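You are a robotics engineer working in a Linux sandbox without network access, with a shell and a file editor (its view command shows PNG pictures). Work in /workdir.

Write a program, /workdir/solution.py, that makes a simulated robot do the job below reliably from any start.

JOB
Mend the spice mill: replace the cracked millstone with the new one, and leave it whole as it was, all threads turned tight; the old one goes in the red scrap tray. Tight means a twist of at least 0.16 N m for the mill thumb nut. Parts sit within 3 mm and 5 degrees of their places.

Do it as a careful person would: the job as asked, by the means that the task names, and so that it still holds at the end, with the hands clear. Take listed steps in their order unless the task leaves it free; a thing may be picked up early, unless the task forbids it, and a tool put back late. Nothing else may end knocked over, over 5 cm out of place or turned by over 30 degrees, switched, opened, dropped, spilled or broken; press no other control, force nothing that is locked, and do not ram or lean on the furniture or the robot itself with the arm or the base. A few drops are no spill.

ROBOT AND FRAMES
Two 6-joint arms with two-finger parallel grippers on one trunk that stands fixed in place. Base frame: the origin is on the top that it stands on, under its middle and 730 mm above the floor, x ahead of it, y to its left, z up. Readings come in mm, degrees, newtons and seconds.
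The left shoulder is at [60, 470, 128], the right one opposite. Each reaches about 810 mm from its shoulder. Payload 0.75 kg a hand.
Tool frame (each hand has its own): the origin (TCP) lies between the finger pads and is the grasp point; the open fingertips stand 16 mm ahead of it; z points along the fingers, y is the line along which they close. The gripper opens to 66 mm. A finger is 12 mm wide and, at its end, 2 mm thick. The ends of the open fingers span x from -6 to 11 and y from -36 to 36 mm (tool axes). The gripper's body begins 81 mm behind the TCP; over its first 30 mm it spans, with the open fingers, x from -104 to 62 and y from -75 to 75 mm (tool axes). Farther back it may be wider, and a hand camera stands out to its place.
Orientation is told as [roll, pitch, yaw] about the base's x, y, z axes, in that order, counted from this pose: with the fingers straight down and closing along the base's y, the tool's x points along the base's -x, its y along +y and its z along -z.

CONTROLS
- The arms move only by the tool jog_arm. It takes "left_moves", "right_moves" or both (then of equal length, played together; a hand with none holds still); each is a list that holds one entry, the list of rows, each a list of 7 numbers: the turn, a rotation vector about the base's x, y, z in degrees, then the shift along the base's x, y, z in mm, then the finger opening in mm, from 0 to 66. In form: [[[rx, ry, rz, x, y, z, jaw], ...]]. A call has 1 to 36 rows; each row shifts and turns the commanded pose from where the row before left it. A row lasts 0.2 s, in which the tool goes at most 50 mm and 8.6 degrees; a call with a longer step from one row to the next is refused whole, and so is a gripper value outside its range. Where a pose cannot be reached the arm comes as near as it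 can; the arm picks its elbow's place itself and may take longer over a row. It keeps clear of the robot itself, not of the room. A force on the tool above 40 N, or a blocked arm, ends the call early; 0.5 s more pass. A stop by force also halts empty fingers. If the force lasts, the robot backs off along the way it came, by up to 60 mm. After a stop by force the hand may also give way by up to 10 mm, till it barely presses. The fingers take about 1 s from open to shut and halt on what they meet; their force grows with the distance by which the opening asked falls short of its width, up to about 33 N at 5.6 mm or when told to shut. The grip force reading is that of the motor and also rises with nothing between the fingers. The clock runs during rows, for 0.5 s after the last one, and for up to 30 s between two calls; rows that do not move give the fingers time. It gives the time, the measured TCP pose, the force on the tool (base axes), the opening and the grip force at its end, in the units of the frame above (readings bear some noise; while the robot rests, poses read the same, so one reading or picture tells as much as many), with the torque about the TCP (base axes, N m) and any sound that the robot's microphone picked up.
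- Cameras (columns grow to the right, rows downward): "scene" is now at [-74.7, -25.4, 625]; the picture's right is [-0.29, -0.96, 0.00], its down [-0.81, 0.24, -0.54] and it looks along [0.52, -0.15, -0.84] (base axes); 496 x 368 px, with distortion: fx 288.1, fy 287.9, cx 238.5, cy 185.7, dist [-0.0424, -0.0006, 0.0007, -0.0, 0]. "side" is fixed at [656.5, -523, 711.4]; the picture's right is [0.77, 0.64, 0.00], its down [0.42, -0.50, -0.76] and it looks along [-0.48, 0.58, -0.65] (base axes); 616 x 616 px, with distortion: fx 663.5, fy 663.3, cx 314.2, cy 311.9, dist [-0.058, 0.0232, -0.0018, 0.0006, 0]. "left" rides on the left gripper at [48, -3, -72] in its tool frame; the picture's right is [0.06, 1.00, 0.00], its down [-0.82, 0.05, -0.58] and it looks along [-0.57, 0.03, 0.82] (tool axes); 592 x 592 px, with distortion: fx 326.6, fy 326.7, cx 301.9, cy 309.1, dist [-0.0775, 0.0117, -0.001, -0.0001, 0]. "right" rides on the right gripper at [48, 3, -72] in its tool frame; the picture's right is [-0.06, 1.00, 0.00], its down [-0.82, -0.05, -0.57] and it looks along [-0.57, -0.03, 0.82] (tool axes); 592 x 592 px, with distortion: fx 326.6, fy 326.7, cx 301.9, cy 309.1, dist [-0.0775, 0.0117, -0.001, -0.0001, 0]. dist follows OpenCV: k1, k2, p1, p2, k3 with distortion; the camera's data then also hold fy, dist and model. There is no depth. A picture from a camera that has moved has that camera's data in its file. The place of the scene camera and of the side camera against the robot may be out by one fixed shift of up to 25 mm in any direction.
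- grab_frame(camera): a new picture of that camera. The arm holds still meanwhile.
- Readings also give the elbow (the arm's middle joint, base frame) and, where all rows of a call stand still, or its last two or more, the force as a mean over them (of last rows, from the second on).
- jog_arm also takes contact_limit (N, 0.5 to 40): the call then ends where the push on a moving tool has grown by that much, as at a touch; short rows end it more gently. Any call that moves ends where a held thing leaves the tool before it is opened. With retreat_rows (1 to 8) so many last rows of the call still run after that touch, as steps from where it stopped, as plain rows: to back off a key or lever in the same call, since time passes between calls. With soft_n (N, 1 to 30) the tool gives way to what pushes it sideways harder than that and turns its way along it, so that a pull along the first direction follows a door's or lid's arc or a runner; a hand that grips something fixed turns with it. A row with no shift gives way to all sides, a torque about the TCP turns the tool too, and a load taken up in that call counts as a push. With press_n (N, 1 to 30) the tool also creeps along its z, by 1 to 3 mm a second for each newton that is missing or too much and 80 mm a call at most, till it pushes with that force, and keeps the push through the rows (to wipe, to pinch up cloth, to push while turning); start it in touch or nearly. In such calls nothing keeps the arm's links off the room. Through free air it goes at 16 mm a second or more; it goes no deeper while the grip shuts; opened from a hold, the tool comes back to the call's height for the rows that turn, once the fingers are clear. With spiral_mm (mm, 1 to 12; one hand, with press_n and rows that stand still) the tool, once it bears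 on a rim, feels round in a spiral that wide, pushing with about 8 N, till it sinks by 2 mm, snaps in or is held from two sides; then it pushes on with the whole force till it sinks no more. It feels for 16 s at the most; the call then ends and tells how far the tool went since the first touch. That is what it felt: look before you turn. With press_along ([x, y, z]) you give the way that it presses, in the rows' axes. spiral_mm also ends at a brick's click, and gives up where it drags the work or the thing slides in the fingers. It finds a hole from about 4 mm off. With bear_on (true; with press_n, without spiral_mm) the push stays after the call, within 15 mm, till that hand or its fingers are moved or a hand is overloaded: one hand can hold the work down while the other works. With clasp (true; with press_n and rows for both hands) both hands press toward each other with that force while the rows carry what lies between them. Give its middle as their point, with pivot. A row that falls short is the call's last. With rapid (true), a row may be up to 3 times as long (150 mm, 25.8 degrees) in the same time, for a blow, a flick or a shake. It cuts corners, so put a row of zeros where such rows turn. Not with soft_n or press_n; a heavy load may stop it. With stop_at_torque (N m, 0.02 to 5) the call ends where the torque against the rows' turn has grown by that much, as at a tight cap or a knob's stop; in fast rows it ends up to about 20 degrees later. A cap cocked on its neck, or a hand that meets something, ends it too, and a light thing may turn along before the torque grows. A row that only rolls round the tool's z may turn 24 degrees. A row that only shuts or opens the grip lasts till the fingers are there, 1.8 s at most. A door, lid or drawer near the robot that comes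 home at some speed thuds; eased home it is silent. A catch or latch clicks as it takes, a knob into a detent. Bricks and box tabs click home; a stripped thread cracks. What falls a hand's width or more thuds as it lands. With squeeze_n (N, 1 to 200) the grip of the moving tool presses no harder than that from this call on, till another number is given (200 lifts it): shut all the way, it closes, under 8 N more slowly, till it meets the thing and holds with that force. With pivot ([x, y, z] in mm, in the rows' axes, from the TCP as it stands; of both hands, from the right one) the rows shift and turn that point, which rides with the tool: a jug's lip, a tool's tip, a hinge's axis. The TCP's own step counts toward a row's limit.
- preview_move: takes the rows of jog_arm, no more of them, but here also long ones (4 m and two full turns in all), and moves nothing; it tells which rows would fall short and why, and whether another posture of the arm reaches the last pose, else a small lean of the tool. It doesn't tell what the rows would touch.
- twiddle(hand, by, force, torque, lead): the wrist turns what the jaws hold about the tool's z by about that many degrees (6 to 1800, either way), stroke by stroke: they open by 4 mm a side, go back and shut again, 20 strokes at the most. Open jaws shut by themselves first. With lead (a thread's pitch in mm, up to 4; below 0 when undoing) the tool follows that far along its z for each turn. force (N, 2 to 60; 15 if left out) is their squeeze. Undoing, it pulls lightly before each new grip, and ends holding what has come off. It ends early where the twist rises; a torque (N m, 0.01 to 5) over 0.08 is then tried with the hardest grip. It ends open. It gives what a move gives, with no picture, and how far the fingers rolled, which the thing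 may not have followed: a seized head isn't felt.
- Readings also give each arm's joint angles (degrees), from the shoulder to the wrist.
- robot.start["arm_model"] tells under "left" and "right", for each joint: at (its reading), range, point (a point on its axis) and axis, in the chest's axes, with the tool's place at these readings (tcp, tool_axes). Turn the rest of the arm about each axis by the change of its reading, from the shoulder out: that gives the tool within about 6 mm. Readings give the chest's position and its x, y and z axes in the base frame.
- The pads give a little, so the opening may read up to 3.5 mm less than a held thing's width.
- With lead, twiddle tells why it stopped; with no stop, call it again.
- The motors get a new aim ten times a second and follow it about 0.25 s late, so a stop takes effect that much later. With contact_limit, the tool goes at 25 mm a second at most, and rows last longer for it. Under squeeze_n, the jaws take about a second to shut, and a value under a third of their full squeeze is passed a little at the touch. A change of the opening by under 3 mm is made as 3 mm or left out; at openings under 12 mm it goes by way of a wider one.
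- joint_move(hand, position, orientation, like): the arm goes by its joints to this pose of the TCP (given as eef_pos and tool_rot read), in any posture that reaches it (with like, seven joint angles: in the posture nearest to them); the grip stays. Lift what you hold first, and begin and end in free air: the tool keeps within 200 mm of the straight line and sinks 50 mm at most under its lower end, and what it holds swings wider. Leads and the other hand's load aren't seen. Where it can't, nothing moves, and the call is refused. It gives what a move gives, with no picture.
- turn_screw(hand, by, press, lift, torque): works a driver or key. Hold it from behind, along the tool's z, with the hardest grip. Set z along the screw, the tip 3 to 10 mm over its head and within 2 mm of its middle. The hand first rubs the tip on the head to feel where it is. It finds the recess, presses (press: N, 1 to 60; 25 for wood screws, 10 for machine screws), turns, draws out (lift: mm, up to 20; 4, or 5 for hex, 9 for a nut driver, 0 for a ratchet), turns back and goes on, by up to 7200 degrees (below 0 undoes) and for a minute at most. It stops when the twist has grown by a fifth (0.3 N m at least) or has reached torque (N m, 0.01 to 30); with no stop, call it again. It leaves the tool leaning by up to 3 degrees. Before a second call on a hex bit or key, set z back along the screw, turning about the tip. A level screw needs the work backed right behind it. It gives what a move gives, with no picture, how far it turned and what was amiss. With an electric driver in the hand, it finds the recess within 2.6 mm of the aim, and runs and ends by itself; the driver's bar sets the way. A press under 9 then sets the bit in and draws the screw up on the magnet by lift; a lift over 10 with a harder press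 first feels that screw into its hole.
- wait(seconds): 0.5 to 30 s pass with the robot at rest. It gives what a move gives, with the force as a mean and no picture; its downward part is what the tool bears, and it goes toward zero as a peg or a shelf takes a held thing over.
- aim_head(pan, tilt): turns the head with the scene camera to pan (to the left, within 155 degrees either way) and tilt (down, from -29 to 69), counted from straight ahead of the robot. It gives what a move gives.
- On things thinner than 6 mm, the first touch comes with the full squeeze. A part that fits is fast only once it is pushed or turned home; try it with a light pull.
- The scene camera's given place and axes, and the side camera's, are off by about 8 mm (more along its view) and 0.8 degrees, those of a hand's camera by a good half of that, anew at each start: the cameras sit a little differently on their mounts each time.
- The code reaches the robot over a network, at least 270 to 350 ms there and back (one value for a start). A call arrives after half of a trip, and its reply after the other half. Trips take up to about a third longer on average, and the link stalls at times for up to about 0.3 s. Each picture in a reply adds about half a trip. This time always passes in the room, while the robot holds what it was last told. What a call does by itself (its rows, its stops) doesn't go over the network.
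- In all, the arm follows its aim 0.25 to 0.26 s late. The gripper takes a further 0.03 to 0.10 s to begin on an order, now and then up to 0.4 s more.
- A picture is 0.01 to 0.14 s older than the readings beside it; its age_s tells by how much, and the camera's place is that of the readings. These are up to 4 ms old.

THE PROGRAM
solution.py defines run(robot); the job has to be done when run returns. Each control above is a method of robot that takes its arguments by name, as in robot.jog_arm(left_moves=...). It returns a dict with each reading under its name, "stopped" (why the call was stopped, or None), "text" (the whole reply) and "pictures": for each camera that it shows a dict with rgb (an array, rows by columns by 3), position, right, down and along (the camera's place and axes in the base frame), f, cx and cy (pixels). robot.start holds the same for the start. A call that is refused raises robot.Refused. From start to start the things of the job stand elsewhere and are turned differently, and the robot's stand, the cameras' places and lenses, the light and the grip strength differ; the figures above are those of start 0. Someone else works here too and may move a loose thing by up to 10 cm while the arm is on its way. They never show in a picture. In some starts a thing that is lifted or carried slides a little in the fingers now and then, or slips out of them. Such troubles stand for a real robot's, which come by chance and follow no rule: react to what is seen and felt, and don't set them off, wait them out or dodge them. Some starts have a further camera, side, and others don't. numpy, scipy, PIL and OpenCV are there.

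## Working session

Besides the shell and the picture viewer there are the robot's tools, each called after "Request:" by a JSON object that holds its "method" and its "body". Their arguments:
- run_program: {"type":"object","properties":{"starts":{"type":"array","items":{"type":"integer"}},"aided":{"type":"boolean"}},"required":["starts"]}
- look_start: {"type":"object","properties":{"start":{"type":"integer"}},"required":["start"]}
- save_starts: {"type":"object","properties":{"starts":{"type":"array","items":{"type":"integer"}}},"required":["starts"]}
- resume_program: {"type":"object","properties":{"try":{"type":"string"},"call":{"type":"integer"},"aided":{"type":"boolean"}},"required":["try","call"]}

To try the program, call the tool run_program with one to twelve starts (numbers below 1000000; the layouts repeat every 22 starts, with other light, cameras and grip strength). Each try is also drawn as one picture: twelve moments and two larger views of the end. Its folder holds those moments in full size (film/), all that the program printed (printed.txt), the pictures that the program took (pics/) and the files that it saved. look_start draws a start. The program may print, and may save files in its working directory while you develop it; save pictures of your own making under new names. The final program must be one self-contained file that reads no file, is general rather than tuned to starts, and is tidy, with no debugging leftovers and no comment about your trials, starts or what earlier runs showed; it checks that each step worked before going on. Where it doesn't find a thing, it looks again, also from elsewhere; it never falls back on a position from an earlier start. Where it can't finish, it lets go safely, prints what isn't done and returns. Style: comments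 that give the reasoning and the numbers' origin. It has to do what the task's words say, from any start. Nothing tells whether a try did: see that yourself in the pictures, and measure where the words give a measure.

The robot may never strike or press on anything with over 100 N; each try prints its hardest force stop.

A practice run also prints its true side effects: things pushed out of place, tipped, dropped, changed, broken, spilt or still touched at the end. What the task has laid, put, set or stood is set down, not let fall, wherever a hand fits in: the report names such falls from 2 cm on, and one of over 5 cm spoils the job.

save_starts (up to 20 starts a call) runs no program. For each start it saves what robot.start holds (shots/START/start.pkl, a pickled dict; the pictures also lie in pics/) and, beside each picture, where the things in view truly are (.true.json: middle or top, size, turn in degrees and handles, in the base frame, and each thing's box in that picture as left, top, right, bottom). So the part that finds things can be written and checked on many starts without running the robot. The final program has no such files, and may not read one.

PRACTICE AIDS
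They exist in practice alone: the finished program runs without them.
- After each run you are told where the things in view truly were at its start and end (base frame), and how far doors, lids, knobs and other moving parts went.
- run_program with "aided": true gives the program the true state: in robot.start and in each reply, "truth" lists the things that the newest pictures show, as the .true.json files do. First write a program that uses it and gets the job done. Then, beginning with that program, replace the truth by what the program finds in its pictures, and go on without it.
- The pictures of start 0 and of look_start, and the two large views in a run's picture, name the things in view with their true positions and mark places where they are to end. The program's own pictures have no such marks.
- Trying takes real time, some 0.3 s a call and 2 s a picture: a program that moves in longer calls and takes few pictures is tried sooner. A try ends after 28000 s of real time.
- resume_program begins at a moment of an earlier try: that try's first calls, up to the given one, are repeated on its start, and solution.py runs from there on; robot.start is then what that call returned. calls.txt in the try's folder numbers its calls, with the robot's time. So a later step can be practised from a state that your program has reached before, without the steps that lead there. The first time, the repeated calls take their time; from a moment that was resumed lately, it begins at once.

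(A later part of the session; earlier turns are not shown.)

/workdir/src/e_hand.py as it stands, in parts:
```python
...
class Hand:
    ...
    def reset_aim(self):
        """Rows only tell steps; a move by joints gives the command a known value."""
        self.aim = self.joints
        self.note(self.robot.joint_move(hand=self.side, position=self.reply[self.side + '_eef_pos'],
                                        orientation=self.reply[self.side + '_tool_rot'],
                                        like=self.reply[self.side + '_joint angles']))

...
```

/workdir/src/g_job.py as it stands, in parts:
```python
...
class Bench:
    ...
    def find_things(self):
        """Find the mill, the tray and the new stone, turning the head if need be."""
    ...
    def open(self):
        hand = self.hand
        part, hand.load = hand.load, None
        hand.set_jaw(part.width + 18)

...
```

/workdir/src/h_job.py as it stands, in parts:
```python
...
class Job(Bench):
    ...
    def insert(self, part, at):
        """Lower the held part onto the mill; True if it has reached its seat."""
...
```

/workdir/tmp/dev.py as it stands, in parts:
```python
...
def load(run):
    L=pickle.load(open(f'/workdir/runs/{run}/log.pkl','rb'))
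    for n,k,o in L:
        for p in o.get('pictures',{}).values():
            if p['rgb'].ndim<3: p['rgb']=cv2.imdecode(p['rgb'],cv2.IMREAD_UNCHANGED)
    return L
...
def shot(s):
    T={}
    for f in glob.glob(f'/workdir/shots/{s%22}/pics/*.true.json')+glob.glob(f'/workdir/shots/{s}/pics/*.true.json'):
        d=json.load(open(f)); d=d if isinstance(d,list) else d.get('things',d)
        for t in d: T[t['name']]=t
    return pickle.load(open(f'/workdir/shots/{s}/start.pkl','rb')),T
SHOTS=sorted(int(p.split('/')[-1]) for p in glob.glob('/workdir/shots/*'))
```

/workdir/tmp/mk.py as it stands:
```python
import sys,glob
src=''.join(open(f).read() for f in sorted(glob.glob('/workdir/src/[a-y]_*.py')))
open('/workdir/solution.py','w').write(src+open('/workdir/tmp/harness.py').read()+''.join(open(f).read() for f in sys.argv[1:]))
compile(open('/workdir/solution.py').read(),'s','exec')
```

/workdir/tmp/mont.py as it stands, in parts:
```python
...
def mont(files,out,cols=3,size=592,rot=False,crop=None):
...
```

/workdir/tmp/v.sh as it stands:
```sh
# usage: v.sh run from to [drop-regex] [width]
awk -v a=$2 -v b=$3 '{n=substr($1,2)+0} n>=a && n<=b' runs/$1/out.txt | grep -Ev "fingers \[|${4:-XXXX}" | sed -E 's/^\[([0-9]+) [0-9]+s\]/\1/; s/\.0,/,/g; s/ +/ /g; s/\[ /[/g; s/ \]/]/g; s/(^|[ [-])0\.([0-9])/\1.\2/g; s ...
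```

```bash
cd /workdir && cat tmp/dev.py tmp/mont.py; ls runs/019_start0 runs/019_start0/pics | head -80
```

```text
import sys, glob, pickle, time
sys.path.insert(0,'/workdir/tmp')
from mont import mont
for _f in sorted(glob.glob('/workdir/src/[a-y]_*.py')): exec(compile(open(_f).read(),_f,'exec'))
np.set_printoptions(suppress=True,precision=2,linewidth=190)
def load(run):
    L=pickle.load(open(f'/workdir/runs/{run}/log.pkl','rb'))
    for n,k,o in L:
        for p in o.get('pictures',{}).values():
            if p['rgb'].ndim<3: p['rgb']=cv2.imdecode(p['rgb'],cv2.IMREAD_UNCHANGED)
    return L
def frames(run,cam=None):
    L=load(run); out=[]; last=None
    for i,(n,k,o) in enumerate(L):
        if 'left_eef_pos' in o: last=o
        if n=='grab_frame' and (cam is None or k['camera']==cam): out.append(dict(i=i,cam=k['camera'],pic=o['pictures'][k['camera']],read=last,truth={t['name']:t for t in o.get('truth',[])}))
    return out
def overlay(v,items,zoom=2,crop=None,rot=True):
    im=cv2.resize(v.rgb,None,fx=zoom,fy=zoom,interpolation=cv2.INTER_CUBIC); allp=[]
    for it in items:
        shape,at=it[:2]; P,T=v.outline(shape,at,it[2] if len(it)>2 else ())
        if len(P)==0: continue
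        px,n=v.across(P,T,at); off,w=v.steps_across(px,n,2.5); ok=((abs(off)<1)&(w>.2)).any(1); allp.append(px)
        for p,o in zip(px,ok): cv2.circle(im,tuple(np.round(((p+.5)*zoom-.5)*8).astype(int)),8,(0,255,0) if o else (255,0,255),-1,cv2.LINE_AA,3)
    if crop and allp:
        a=np.vstack(allp); c=(a.min(0)+a.max(0))/2; h=min(295,max(60,(a.max(0)-a.min(0)).max()/2+crop)); c=np.clip(c,h,v.size-h); x0,y0=((c-h)*zoom).astype(int); n=int(2*h*zoom); im=im[max(y0,0):y0+n,max(x0,0):x0+n]
    return np.ascontiguousarray(im[::-1,::-1]) if rot else im
import json
def shot(s):
    T={}
    for f in glob.glob(f'/workdir/shots/{s%22}/pics/*.true.json')+glob.glob(f'/workdir/shots/{s}/pics/*.true.json'):
        d=json.load(open(f)); d=d if isinstance(d,list) else d.get('things',d)
        for t in d: T[t['name']]=t
    return pickle.load(open(f'/workdir/shots/{s}/start.pkl','rb')),T
SHOTS=sorted(int(p.split('/')[-1]) for p in glob.glob('/workdir/shots/*'))
import sys, numpy as np, cv2
from PIL import Image
def mont(files,out,cols=3,size=592,rot=False,crop=None):
    ims=[]
    for f in files:
        im=np.array(Image.open(f).convert('RGB')) if isinstance(f,str) else f
        if crop: im=im[crop[1]:crop[3],crop[0]:crop[2]]
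        if rot: im=im[::-1,::-1]
        h,w=im.shape[:2]
        im=cv2.resize(np.ascontiguousarray(im),(size,int(size*h/w)),interpolation=cv2.INTER_CUBIC if size>w else cv2.INTER_AREA)
        if isinstance(f,str): cv2.putText(im,f.split('/')[-1][:-4],(4,16),0,0.5,(255,255,0),1)
        ims.append(im)
    H=max(i.shape[0] for i in ims)
    ims=[np.vstack([i,np.zeros((H-i.shape[0],size,3),np.uint8)]) for i in ims]
    while len(ims)%cols: ims.append(ims[0]*0)
    Image.fromarray(np.vstack([np.hstack(ims[i:i+cols]) for i in range(0,len(ims),cols)])).save(out)
if __name__=='__main__':
    import argparse
    a=argparse.ArgumentParser(); a.add_argument('f',nargs='+'); a.add_argument('-o',default='tmp/m.png'); a.add_argument('-c',type=int,default=3); a.add_argument('-s',type=int,default=592); a.add_argument('-r',action='store_true'); a.add_argument('--crop',type=int,nargs=4)
    x=a.parse_args(); mont(x.f,x.o,x.c,x.s,x.r,x.crop)
runs/019_start0:
calls.txt
film
film.png
log.pkl
out.txt
pics
printed.txt
solution.py

runs/019_start0/pics:
000_left.json
000_left.png
000_right.json
000_right.png
000_scene.json
000_scene.png
000_side.json
000_side.png
007_scene.json
007_scene.png
010_right.json
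010_right.png
013_right.json
013_right.png
016_right.json
016_right.png
019_right.json
019_right.png
021_right.json
021_right.png
029_right.json
029_right.png
044_right.json
044_right.png
054_right.json
054_right.png
064_right.json
064_right.png
073_right.json
073_right.png
083_right.json
083_right.png
093_right.json
093_right.png
101_right.json
101_right.png
111_right.json
111_right.png
112_scene.json
112_scene.png
121_right.json
121_right.png
138_right.json
138_right.png
146_right.json
146_right.png
159_right.json
159_right.png
160_scene.json
160_scene.png
168_right.json
168_right.png
183_right.json
183_right.png
191_right.json
191_right.png
210_right.json
210_right.png
211_scene.json
211_scene.png
219_right.json
219_right.png
236_right.json
236_right.png
245_right.json
245_right.png
269_right.json
269_right.png
270_scene.json
```

```bash
cd /workdir && python3 tmp/mont.py runs/019_start0/pics/358_left.png runs/019_start3/pics/358_left.png runs/019_start9/pics/341_right.png -r -s 480 -o tmp/m.png; ls runs/019_start0/pics | tail -30 | grep png | tr '\n' ' '; sh tmp/v.sh 019_start9 396 410; echo; sh tmp/v.sh 019_start2 205 250 "rise"
```

```text
403_left.png 413_left.png 416_scene.png 417_left.png 427_left.png 430_scene.png 431_left.png 441_left.png 444_scene.png 445_left.png 455_left.png 458_scene.png 459_left.png 469_left.png 472_scene.png 396 load millstone [0 0 .1 .1 .1 .1] .85 291 [.4 0 47.7] [.5 0] T[47,-215,75,-71,0] 1
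396 tray [42.2 -218.6 .7] [7.2 -7.4 .7 0 -.3 1.3] .87 31 T[53,-223,15,-93,0]
399 TROUBLE the tray is not under the hand
400 load millstone [0 -.1 -.1 -.1 .1 -.1] .88 292 [.4 -.1 47.8] [.3 0] T[397,-477,290,-167,1] 1
401 rise 3.0 [.1 -.1 -.2 0 -.1 0] [-3 0 -6]
402 rise 6.0 [-.2 .2 .8 0 -.1 -.1] [-4 0 -6]
403 rise 10.0 [-.7 0 -.4 0 0 -.1] [-3 0 -6]
404 rise 15 [.3 0 -.4 -.1 -.1 -.1] [-3 0 -6]
405 STOPPED stopped in row 18 (right hand): the held thing left the tool; the commanded pose is now the measured one
405 TROUBLE stopped in row 18 (right hand): the held thing left the tool; the commanded pose is now the measured one
405 n.py", line 1685, in run

208 part hopper [-73.6 294.9 -.5] [.2 -.1 .1 -.6 .4 0] .98 219 T[-66,295,18,48,0]
208 TAKE OFF mill hood 5
215 approach [-.1 .5 .5 0 .1 -.2]
216 mill [-.2 .4 0 .1 -.3 .4] .81 635 T[151,31,82,96,0]
216 part hood [141.6 30.1 33.9] [.2 .2 .1 0 0 -.5] .94 271 T[151,32,68,96,0]
222 close mill hood [-.4 .3 -1.8 .1 .1 .1] 45.8 32.8
239 load hood [.1 -.6 0 -.5 -.1 1.2] .94 305 [6.1 0 71.1] [-4.4 0] T[152,33,206,96,0] 1
240 spot [-220 480 0] 75.0 126.86 678.59
244 ^^^^Traceback (most recent call last):
  File "/workdir/tmp/mont.py", line 20, in <module>
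    x=a.parse_args(); mont(x.f,x.o,x.c,x.s,x.r,x.crop)
                      ~~~~^^^^^^^^^^^^^^^^^^^^^^^^^^^^
  File "/workdir/tmp/mont.py", line 6, in mont
    im=np.array(Image.open(f).convert('RGB')) if isinstance(f,str) else f
                ~~~~~~~~~~^^^
    fp = builtins.open(filename, "rb")
FileNotFoundError: [Errno 2] No such file or directory: 'runs/019_start3/pics/358_left.png'
```

View /workdir/tmp/m.png

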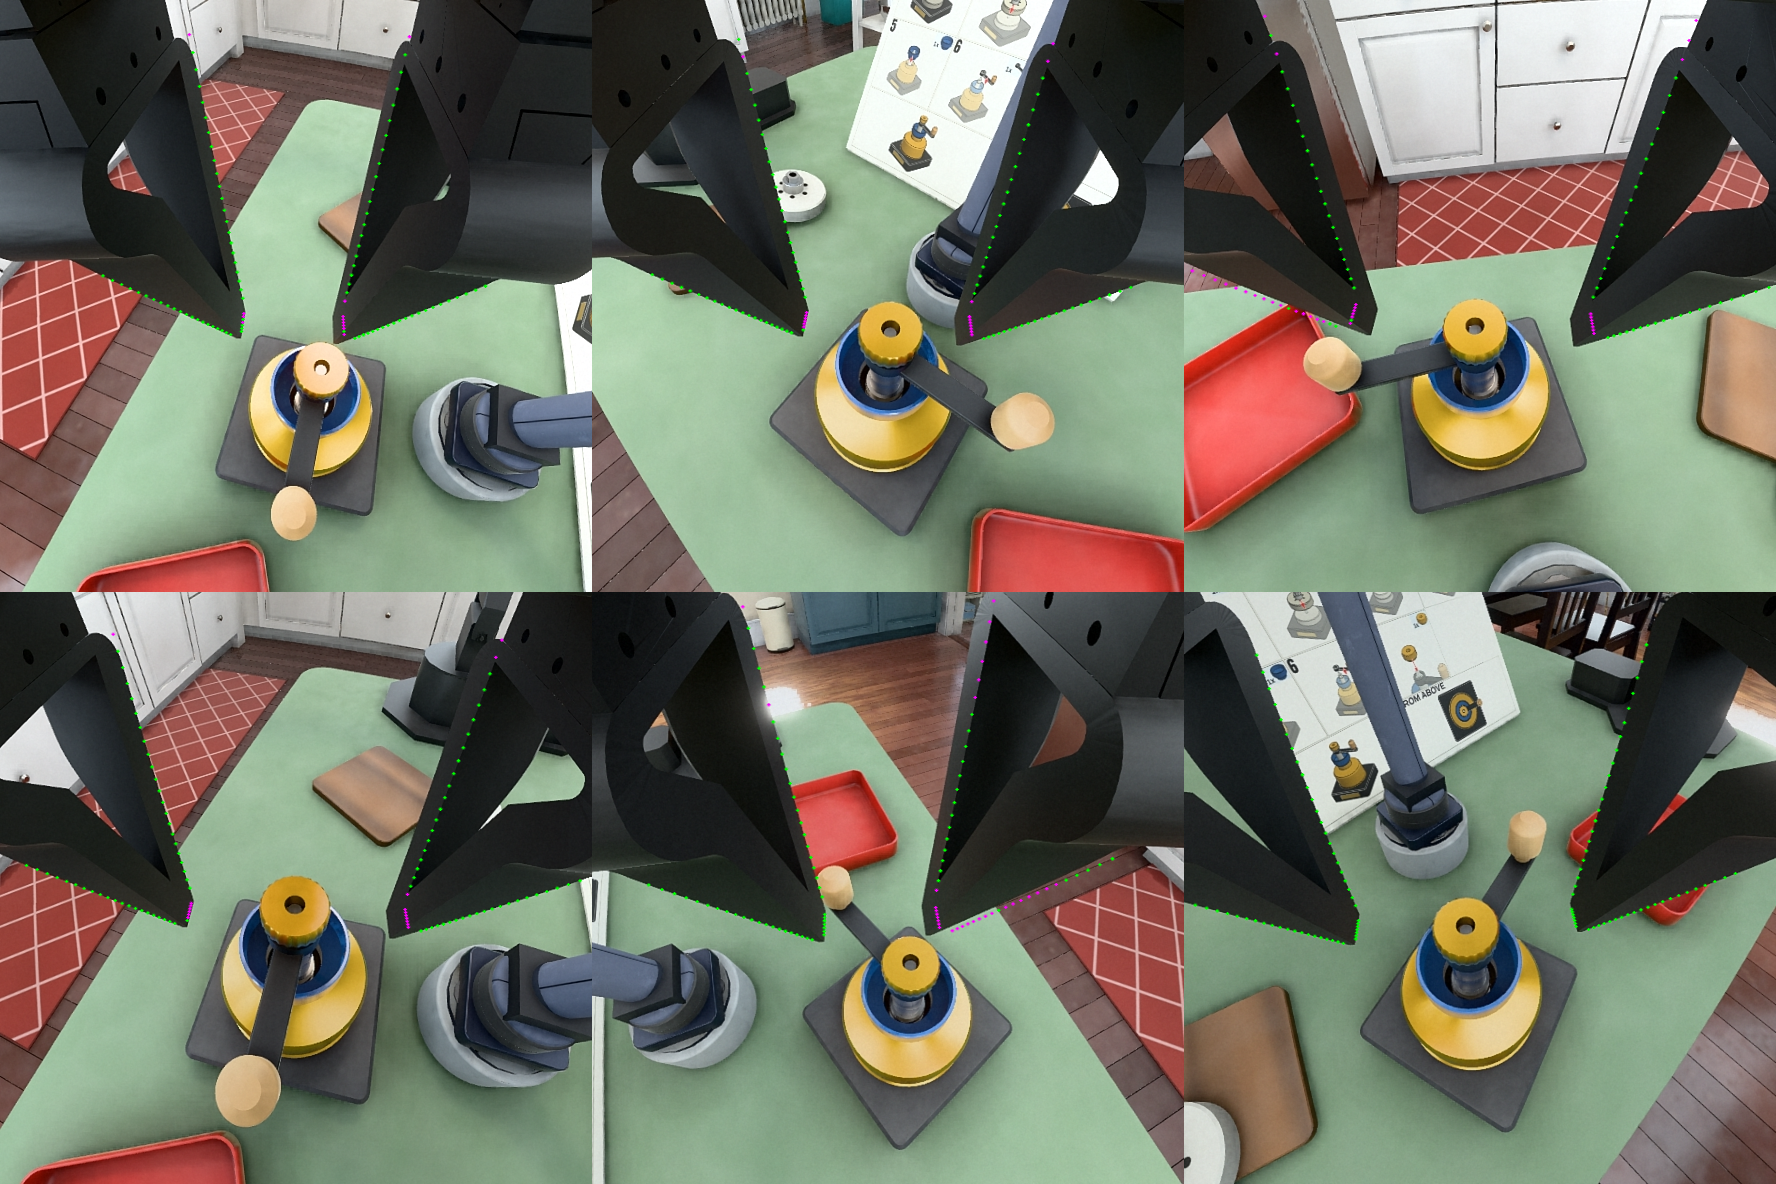

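```bash
cd /workdir && cat > tmp/fr.py <<'E'
# usage: fr.py [-s size] [-c cols] run:call run:call ...   (the picture taken at or last before that call)
import sys, pickle, cv2, numpy as np
sys.path.insert(0,'/workdir/tmp')
from mont import mont
a=sys.argv[1:]; size=440; cols=3
while a[0].startswith('-'):
    if a[0]=='-s': size=int(a[1])
    if a[0]=='-c': cols=int(a[1])
    a=a[2:]
ims=[]; cache={}
for x in a:
    run,ns=x.split(':')
    if run not in cache: cache[run]=pickle.load(open(f'/workdir/runs/{run}/log.pkl','rb'))
    L=cache[run]
    for n in ns.split(','):
        n=min(int(n),len(L)-1)
        while L[n][0]!='grab_frame': n-=1
        cam=L[n][1]['camera']; im=cv2.imdecode(L[n][2]['pictures'][cam]['rgb'],cv2.IMREAD_UNCHANGED)[...,:3]
        if cam in('left','right'): im=im[::-1,::-1]
        im=np.ascontiguousarray(im); cv2.putText(im,f'{run}:{n} {cam}',(4,20),0,0.7,(255,255,0),2); ims.append(im)
mont(ims,'/workdir/tmp/m.png',min(cols,len(ims)),size)
E
python3 tmp/fr.py 019_start0:357 019_start3:357 019_start9:340 019_start5:99,332 019_start2:240; python3 - <<'E'
import pickle
s=pickle.load(open('/workdir/shots/0/start.pkl','rb'))
print(s['arm_model']['left']['range'], s['arm_model']['right']['range'])
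E
sh tmp/v.sh 019_start5 84 125 "rise"; echo; sh tmp/v.sh 019_start5 345 405 "rise"
```

```text
[[-175.0, 175.0], [-104.0, 70.0], [0.0, 0.0], [2.0, 178.0], [-175.0, 175.0], [-105.0, 126.0], [-175.0, 175.0]] [[-175.0, 175.0], [-104.0, 70.0], [0.0, 0.0], [2.0, 178.0], [-175.0, 175.0], [-105.0, 126.0], [-175.0, 175.0]]
87 load nut [-.2 -.2 -.4 -.2 -.3 -.1] .85 71 [-.8 0 21.1] [-1.7 -.5] T[175,-50,179,-82,1] 1
88 spot [20 -140 0] 76.89 272.67 201.34
95 approach [.3 .4 .6 -.1 .1 0]
95 SET DOWN nut [20 -140 0]
96 load nut [-.4 2.4 -.3 8.3 1.9 -.4] .7 71 [-3.2 .2 21.5] [6.7 -1.3] T[18,-141,25,139,2] 10
97 lower 8.4 [.2 -1.2 1 1.7 .3 .3] [2 -3 -1] 2.2
98 lower 6.9 [.2 -1 2.5 1.7 .3 .3] [0 -1 -1] .23
99 again 6.9 [.1 -.8 2.5 1.7 .3 .3] [1 -3 -1] -.99
99 touched 9.41 T[18,-144,18,139,5]
99 TROUBLE something is in the way of the nut
100 load nut [1 -1.4 -.3 -6.3 -3.8 -.1] .74 73 [-1.8 -.6 21.9] [0 1.6] T[18,-144,18,139,5] 2
106 spot [-115 -215 0] 74.92 272.67 381.05
113 approach [-.5 .4 .2 .2 .4 -.2]
113 SET DOWN nut [-115 -215 0]
114 load nut [-.7 .2 -.3 -.7 3.6 -.3] .71 72 [-2.4 .2 22.2] [1.4 -1.7] T[-117,-216,25,166,2] 2
115 lower 8.69 [.8 -.3 -.3 -.1 -.2 .1] [2 -2 -1] -1.51
116 lower 7.0 [-1.1 1.2 0 .1 -.1 .2] [1 -2 1] -1.82
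117 lower 5.5 [-.1 .3 .1 .2 -.2 0] [1 1 1] -4.15
118 lower 4.0 [.2 -.7 .2 .2 -.2 0] [-2 1 0] -4.32
119 lower 2.5 [.1 -.4 -.7 .2 -.2 .1] [0 0 0] -3.57
120 lower 1.0 [.2 -.5 .6 .2 -.2 .1] [0 0 0] -4.56
121 lower -.5 [-.5 .1 -.1 .3 -.1 .1] [0 0 1] -4.21
122 lower -2.0 [0 -.3 .8 0 .1 .3] [-1 1 4] -5.11
123 lower -3.5 [0 -.2 2.2 0 .1 .1] [0 -2 9] -6.98
123 touched -1.28 T[-116,-217,8,167,2]
125 opened [0 0 .1 0 0 .1] T[-116,-217,8,167,0]

345 approach [-.1 .5 .3 -.1 -.2 .1]
346 mill [1.1 -.6 -.1 .2 -.1 .1] .85 581 T[176,-47,82,97,0]
346 part millstone [166.3 -47.5 51.6] [0 -.3 -.4 0 0 -.2] .86 348 T[176,-48,73,98,0]
353 close cracked millstone [-.1 .3 -1.2 -.2 .3 0] 25.5 32.8
360 STOPPED stopped in row 4 (left hand): the held thing left the tool; the commanded pose is now the measured one
360 TROUBLE stopped in row 4 (left hand): the held thing left the tool; the commanded pose is now the measured one
370 mill [-1 .4 .1 -.1 0 -.1] .78 432 T[176,-47,82,97,0]
370 part millstone [166.3 -47.2 51.4] [.3 -.5 -.6 -.4 -.4 -1.7] .87 375 T[176,-48,73,96,0]
370 part millstone [160.6 -55.4 157.5] [-5.4 -8.7 -5.5 5.1 2.3 -1.9] .31 367 T[176,-48,73,96,0]
370 TAKE OFF cracked millstone 15
375 approach [-.2 2.2 -.9 .3 .2 -.2]
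376 mill [.7 -.4 -.1 .1 0 .1] .89 560 T[176,-47,82,97,0]
376 part millstone [166.3 -47.1 51.6] [-.2 .2 .2 .3 .4 -.1] .88 347 T[176,-48,73,96,0]
383 close cracked millstone [-.3 -.1 -1.5 .1 -.4 .1] 25.5 32.9
398 load millstone [.2 -.5 .4 -.3 -.4 -.6] .88 299 [8.6 -.1 37.4] [-14.4 0] T[177,-47,197,96,0] 1
404 approach [.2 .5 .1 .2 0 0]
405 load millstone [-.1 .1 0 .2 .1 0] .91 301 [8.7 -.1 37.4] [-14.6 .1] T[152,191,76,100,0] 1
405 tray [142.3 195.5 -.6] [0 3.8 -.6 .1 -.1 1.2] 1.0 34 T[152,193,15,62,0]
```

View /workdir/tmp/m.png

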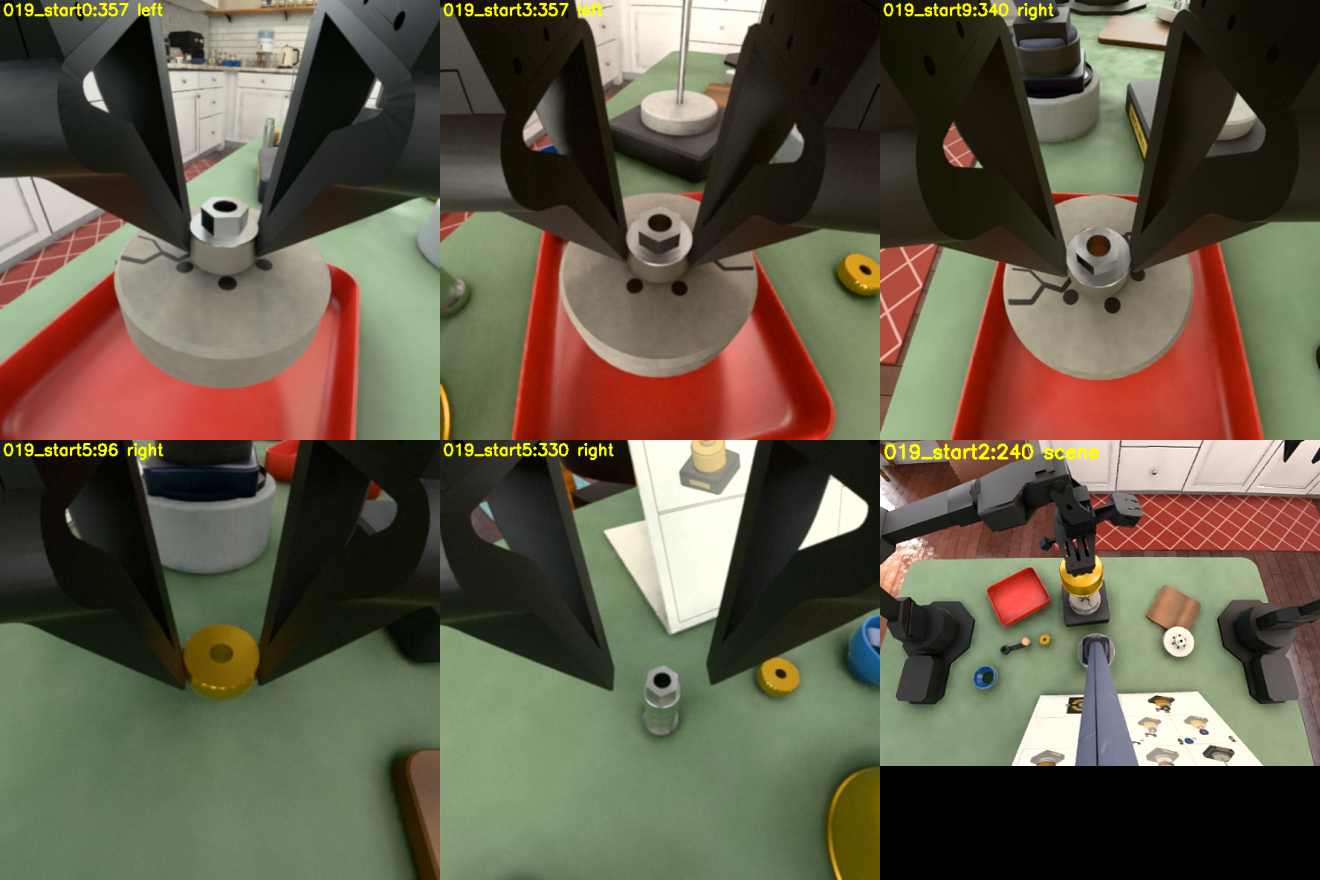

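```bash
cd /workdir && for r in 6 8; do echo "== $r"; sh tmp/v.sh 019_start$r 395 900 "rise|lower|again|approach| load | mill \[|part |regrip|centre|state|close|opened" 170; done
```

```text
== 6
396 USE left
407 PICK UP new millstone 10
425 PUT ON new millstone
464 held up at [.4 .3 51.1] [0 0] to seat [0 .5 51.1 0 0 -.1] T[172,-20,73,-61,0]
476 SEATED? new millstone [.1 .1 0] .16 1.26
477 USE right
482 PICK UP drive sleeve 5
502 PUT ON drive sleeve
529 held up at [-.1 -.3 95.9] [-.3 -.2] to seat [.2 -.3 95.9 .4 .1 -.1] T[172,-21,129,-119,0]
530 wiggle 1.5 [.3 .1 -2.2 0 .1 -.3] [0 1 1] -3.96
540 held up at [0 -.1 84.9] [-.2 -.1] to seat [.1 -.1 84.9 .2 -.1 -.2] T[172,-21,118,-119,0]
549 SEATED? drive sleeve [0 .1 0] .16 .61
552 PICK UP mill hood 5
569 PUT ON mill hood
608 held up at [.1 -.9 34.2] [.1 0] to seat [.8 -.3 34.2 -.1 0 .1] T[173,-21,68,-120,0]
617 SEATED? mill hood [0 -.4 0] .18 -.09
620 PICK UP mill hopper 0
638 PUT ON mill hopper
666 held up at [.1 -1.1 91.6] [-.2 -.2] to seat [.4 -.5 91.6 .2 .1 0] T[173,-21,110,-122,0]
675 SEATED? mill hopper [-.2 -1.1 0] .11 -.34
678 PICK UP mill crank 0
694 PUT ON mill crank
710 held up at [0 1.5 150.5] [-.3 -.2] to seat [-.8 .8 150.5 .3 0 .2] T[157,-48,169,-117,1]
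711 wiggle 1.5 [-.6 .7 2.7 .7 0 -.2] [-2 -2 6] -.24
712 wiggle 3 [.3 .8 2.6 .5 -.1 -.6] [-2 -3 5] -.32
713 wiggle 4.5 [.4 .6 -4.4 -.5 -.1 -2.4] [-1 -4 -2] -7.28
718 held up at [.5 .4 139.4] [.5 .2] to seat [.4 .6 139.4 -.5 0 -2.3] T[157,-47,159,-119,0]
728 SEATED? mill crank [.3 .5 0] 4.71 1.13
731 PICK UP nut 0
747 PUT ON nut
764 held up at [0 -.1 160.3] [-1 .9] to seat [.1 0 160.3 .4 -1.3 0] T[172,-20,168,57,0]
766 started -.08 [-1 -1 5] 157.74 T[172,-20,167,86,0]
775 stroke 0 -.04 [1 5 0] 157.46 T[172,-20,166,148,0]
783 stroke 1 -.06 [0 -2 4] 156.33 T[172,-20,165,-151,0]
790 stroke 2 -.01 [0 -4 2] 155.53 T[172,-20,164,-91,0]
798 stroke 3 -.04 [0 1 2] 154.47 T[172,-20,163,-30,0]
804 stroke 4 -.05 [0 -1 3] 153.31 T[172,-20,162,30,0]
810 stroke 5 -.04 [0 0 3] 153.33 T[172,-20,161,-31,0]
817 tighten -133.91 -1.04 -.05 28.1 [0 0 0] T[172,-20,161,-48,0]
818 tighten -115.61 -1.34 -.06 28.1 [0 0 0] T[172,-20,161,-66,0]
819 tighten -97.76 -1.2 -.01 28.1 [0 -1 0] T[172,-20,161,-84,0]
820 tighten -79.98 -.98 -.03 28.1 [0 0 0] T[172,-20,161,-102,0]
821 tighten -61.68 -1.28 -.07 28.1 [1 -1 0] T[172,-20,161,-120,0]
822 tighten -43.59 -1.37 -.06 28.1 [0 -1 0] T[172,-20,161,-139,0]
823 tighten -25.7 -1.26 -.07 28.1 [2 0 3] T[172,-20,161,-157,0]
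824 tighten -7.78 -1.18 -.06 28.1 [2 4 5] T[172,-20,161,-174,0]
825 tighten 10.14 -1.1 -.04 28.1 [1 2 3] T[172,-20,161,168,0]
826 tighten 28.08 -1.04 -.09 28.1 [2 2 2] T[172,-20,161,150,0]
827 tighten 46.1 -1.06 -.04 28.1 [1 0 3] T[172,-20,161,132,0]
828 tighten 63.99 -.94 -.05 28.1 [2 2 5] T[172,-20,161,114,0]
829 tighten 81.89 -.85 -.07 28.1 [1 1 1] T[172,-20,161,96,0]
830 tighten 99.81 -.76 -.11 28.1 [1 1 4] T[172,-20,161,78,0]
831 tighten 102.64 -.6 -.15 28.1 [2 2 3] T[172,-20,161,75,0]
832 tighten 105.21 -.17 -.17 28.1 [2 3 2] T[172,-20,161,73,0]
833 tighten 108.24 -.2 -.19 28.1 [2 3 4] T[172,-20,161,70,0]
834 tighten 110.91 .14 -.21 28.1 [2 2 4] T[172,-20,161,67,0]
835 tighten 113.73 .31 -.29 28.1 [2 2 5] T[172,-20,161,64,0]
836 tighten 116.39 .66 -.3 28.1 [2 2 5] T[172,-20,161,61,0]
845 NUT [-.1 -.2 153.3] .03
846 SEATED? mill crank [.9 0 0] 2.83 -.37
== 8
431 held up at [-.2 .5 51.2] [-.2 .3] to seat [-.2 .5 51.2 -.3 -.2 -.1] T[131,-19,73,28,0]
441 SEATED? new millstone [-.2 .1 0] .14 .3
442 USE right
447 PICK UP drive sleeve 0
466 PUT ON drive sleeve
501 held up at [-.4 .5 85] [.3 -.4] to seat [-.4 .5 85 .4 .3 -.2] T[131,-20,118,-92,0]
510 SEATED? drive sleeve [-.3 .5 0] .17 1.64
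513 PICK UP mill hood 5
530 PUT ON mill hood
568 held up at [-.7 -1.2 34.4] [0 0] to seat [-.7 -1.2 34.4 0 0 .5] T[131,-21,68,-88,0]
577 SEATED? mill hood [-.2 -.2 0] .06 .09
580 PICK UP mill hopper 0
598 PUT ON mill hopper
627 held up at [-.5 -.2 91.7] [0 -.4] to seat [-.2 .1 91.7 .4 0 0] T[131,-20,110,-91,0]
636 SEATED? mill hopper [-.3 -.2 0] .12 -.4
639 PICK UP mill crank 0
656 PUT ON mill crank
678 held up at [-.1 0 139] [-.2 -.1] to seat [0 .2 139 .1 -.2 .1] T[130,-51,158,-92,1]
690 SEATED? mill crank [0 .7 0] 5.38 1.55
693 PICK UP nut 0
709 PUT ON nut
725 held up at [.1 0 159.6] [-.3 -2] to seat [.1 0 159.6 2 -.3 -.1] T[131,-20,168,113,0]
727 started -.03 [1 6 0] 157.68 T[131,-20,167,142,0]
736 stroke 0 -.08 [0 6 1] 158.12 T[131,-20,166,-154,0]
745 stroke 1 .01 [0 -1 -1] 156.88 T[131,-20,165,-85,0]
754 stroke 2 -.04 [0 -1 0] 155.65 T[131,-20,164,-23,0]
763 stroke 3 -.01 [0 0 0] 154.52 T[131,-20,163,37,0]
772 stroke 4 -.05 [0 0 0] 153.39 T[131,-20,162,98,0]
781 stroke 5 -.09 [1 2 0] 153.51 T[131,-20,162,36,0]
787 tighten -132.29 .29 -.05 28.3 [2 3 0] T[131,-20,161,19,0]
788 tighten -114.29 .29 -.04 28.3 [2 2 0] T[131,-20,161,1,0]
789 tighten -96.23 .23 -.04 28.3 [0 2 0] T[131,-20,161,-18,0]
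790 tighten -78.36 .36 -.03 28.3 [1 2 0] T[131,-20,161,-35,0]
791 tighten -60.31 .31 -.05 28.3 [0 2 -1] T[131,-20,161,-54,0]
792 tighten -42.55 .55 -.06 28.3 [0 1 0] T[131,-20,161,-71,0]
793 tighten -24.11 .11 -.03 28.3 [0 -1 -1] T[131,-20,161,-90,0]
794 tighten -6.42 .42 -.04 28.3 [0 -2 0] T[131,-20,161,-108,0]
795 tighten 11.75 .25 -.05 28.3 [1 4 0] T[131,-20,161,-126,0]
796 tighten 29.62 .38 -.04 28.3 [1 4 0] T[131,-20,161,-144,0]
797 tighten 47.47 .53 -.01 28.3 [1 4 0] T[131,-20,161,-162,0]
798 tighten 65.55 .45 -.07 28.3 [1 2 1] T[131,-20,161,-180,0]
799 tighten 83.38 .62 -.07 28.3 [1 4 -1] T[131,-20,161,162,0]
800 tighten 101.53 .47 -.06 28.3 [2 3 0] T[131,-20,161,144,0]
801 tighten 118.51 1.49 -.23 28.3 [1 3 0] T[131,-20,161,127,0]
802 tighten 121.5 1.5 -.28 28.3 [0 2 0] T[131,-20,161,124,0]
803 tighten 124.13 1.87 -.24 28.3 [2 3 1] T[131,-20,161,121,0]
804 tighten 126.73 2.27 -.33 28.3 [1 2 0] T[131,-20,161,119,0]
813 NUT [0 .1 153.3] 1.07
814 SEATED? mill crank [.2 .7 0] 2.56 .01
```

```bash
cd /workdir && ls shots/13/pics shots/35/pics; python3 - <<'E'
exec(open('tmp/dev.py').read())
for s in SHOTS:
    st,T=shot(s)
    g=lambda n: (np.array(T[n].get('centre',T[n].get('top')))[:2].round().astype(int).tolist(),int(T[n]['yaw'])) if n in T else None
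    m=np.array(g('spice mill base')[0]); t=np.array((g('scrap') or g('red scrap tray'))[0]); n=np.array(g('new millstone')[0]) if g('new millstone') else m*np.nan
    d=lambda p:[int(np.nan_to_num(np.hypot(*(p-[60,y])))) for y in (470,-470)]
    print(s,'mill',g('spice mill base'),d(m),'tray',g('scrap'),d(t),'stone',g('new millstone'),d(n),'leaf',g('leaflet'))
E
python3 tmp/mont.py shots/13/pics/*side.png shots/13/pics/*scene.png shots/35/pics/*scene.png -s 600 -o tmp/m.png
```

```text
shots/13/pics:
000_left.json
000_left.png
000_left.true.json
000_right.json
000_right.png
000_right.true.json
000_scene.json
000_scene.png
000_scene.true.json
000_side.json
000_side.png
000_side.true.json

shots/35/pics:
000_left.json
000_left.png
000_left.true.json
000_right.json
000_right.png
000_right.true.json
000_scene.json
000_scene.png
000_scene.true.json
000_side.json
000_side.png
000_side.true.json
0 mill ([176, -84], 109) [566, 403] tray ([186, 186], 89) [310, 667] stone ([124, -318], -166) [790, 164] leaf None
1 mill ([148, 65], -112) [414, 542] tray ([40, -182], -57) [652, 288] stone ([178, 303], -110) [204, 781] leaf ([435, 3], -101)
2 mill ([151, 31], 96) [448, 509] tray ([176, 236], 121) [261, 715] stone ([29, -231], 168) [701, 241] leaf None
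3 mill ([170, -5], 70) [487, 477] tray ([131, 218], 119) [261, 691] stone ([101, -271], 33) [742, 203] leaf None
4 mill ([154, 3], -116) [476, 482] tray ([84, -222], -61) [692, 249] stone ([195, 282], 170) [231, 764] leaf ([466, -46], -103)
5 mill ([176, -47], 97) [529, 438] tray ([152, 193], 62) [291, 669] stone ([197, -257], 36) [739, 253] leaf None
6 mill ([172, -20], -121) [502, 463] tray ([125, -231], -105) [704, 247] stone ([229, 189], -12) [327, 680] leaf ([477, -9], -98)
7 mill ([190, -61], 101) [546, 429] tray ([145, 159], 76) [322, 634] stone ([15, -233], -27) [704, 241] leaf None
8 mill ([131, -19], -92) [494, 456] tray ([161, -228], -109) [705, 262] stone ([111, 209], 39) [265, 680] leaf None
9 mill ([153, -42], -83) [520, 437] tray ([53, -223], -93) [693, 247] stone ([207, 309], 144) [218, 792] leaf None
10 mill ([171, -23], -91) [505, 460] tray ([92, -226], -106) [696, 246] stone ([201, 196], -94) [308, 680] leaf ([472, -80], -73)
11 mill ([176, -13], 102) [496, 471] tray ([124, 192], 51) [285, 665] stone ([27, -199], -59) [669, 273] leaf None
12 mill ([237, -47], 96) [546, 458] tray ([190, 202], 119) [297, 684] stone ([133, -265], 153) [738, 217] leaf None
13 mill ([362, -104], 38) [648, 474] tray ([526, 108], 43) [590, 742] stone ([87, -178], -50) [648, 293] leaf ([157, 266], 34)
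14 mill ([133, 28], -90) [447, 503] tray ([106, -200], -111) [671, 273] stone ([226, 211], 124) [307, 700] leaf ([459, 19], -73)
15 mill ([185, -27], 64) [512, 460] tray ([106, 187], 107) [286, 658] stone ([17, -136], 8) [607, 336] leaf None
16 mill ([146, -33], 85) [510, 445] tray ([134, 161], 102) [317, 635] stone ([83, -185], -83) [655, 285] leaf None
17 mill ([165, -7], -126) [488, 474] tray ([86, -209], -91) [679, 262] stone ([211, 316], 28) [215, 800] leaf ([472, -23], -77)
18 mill ([170, -83], 75) [563, 402] tray ([173, 192], 53) [300, 671] stone ([154, -245], 146) [721, 243] leaf None
19 mill ([149, 67], 116) [412, 544] tray ([179, 277], 75) [226, 756] stone ([132, -238], -154) [711, 242] leaf None
22 mill ([176, -84], 109) [566, 403] tray ([186, 186], 89) [310, 667] stone ([124, -318], -166) [790, 164] leaf None
23 mill ([148, 65], -112) [414, 542] tray ([40, -182], -57) [652, 288] stone ([178, 303], -110) [204, 781] leaf ([435, 4], -101)
32 mill ([171, -23], -91) [505, 460] tray ([92, -226], -106) [696, 246] stone ([201, 196], -94) [308, 680] leaf ([472, -80], -73)
35 mill ([362, -104], 38) [648, 474] tray ([526, 108], 43) [590, 742] stone ([87, -178], -50) [648, 293] leaf ([157, 266], 34)
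```

View /workdir/tmp/m.png

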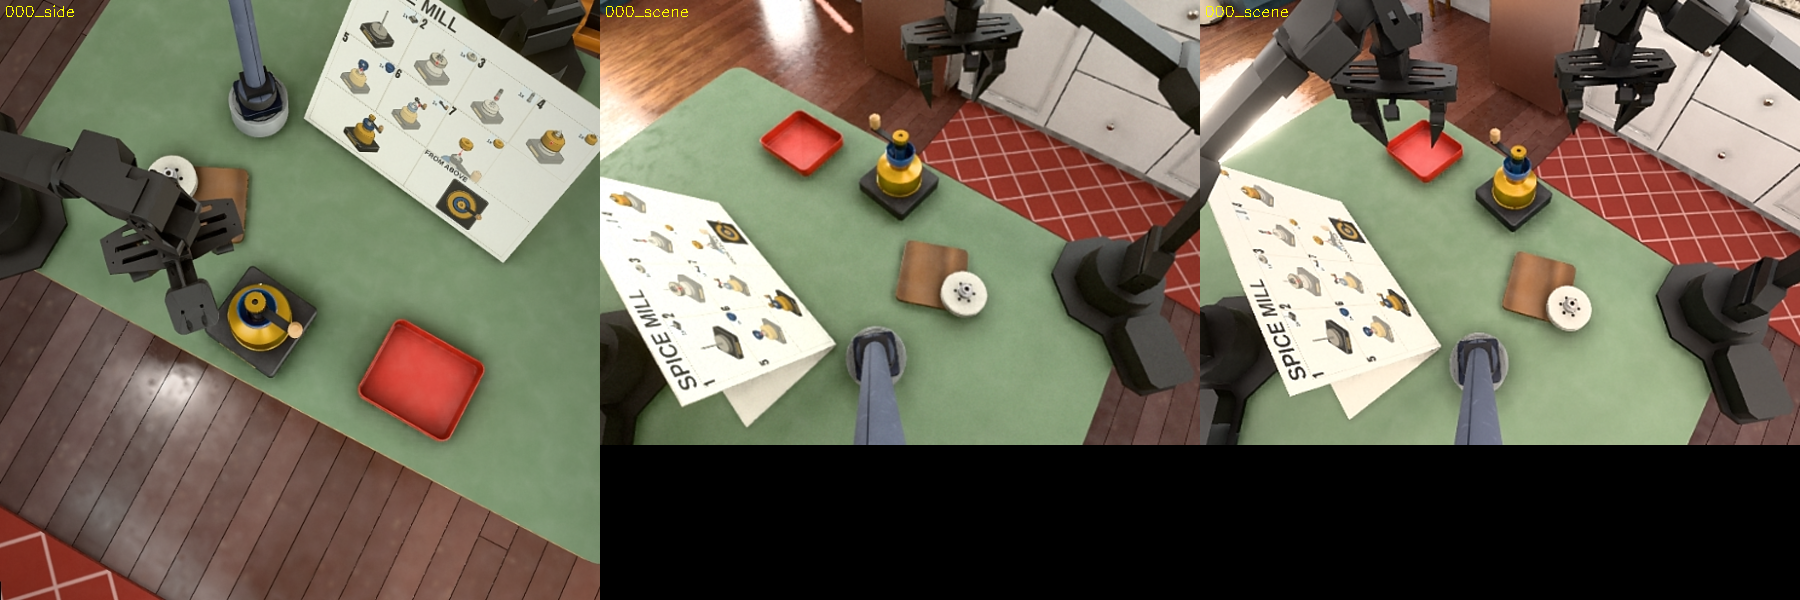

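```bash
cd /workdir && cat > tmp/x_survey.py <<'E'
def main(r):
    j=Job(r)
    for h in j.hands: h.reset_aim()
    j.find_things()
E
python3 tmp/mk.py tmp/x_survey.py
```

```text
(no output)
```

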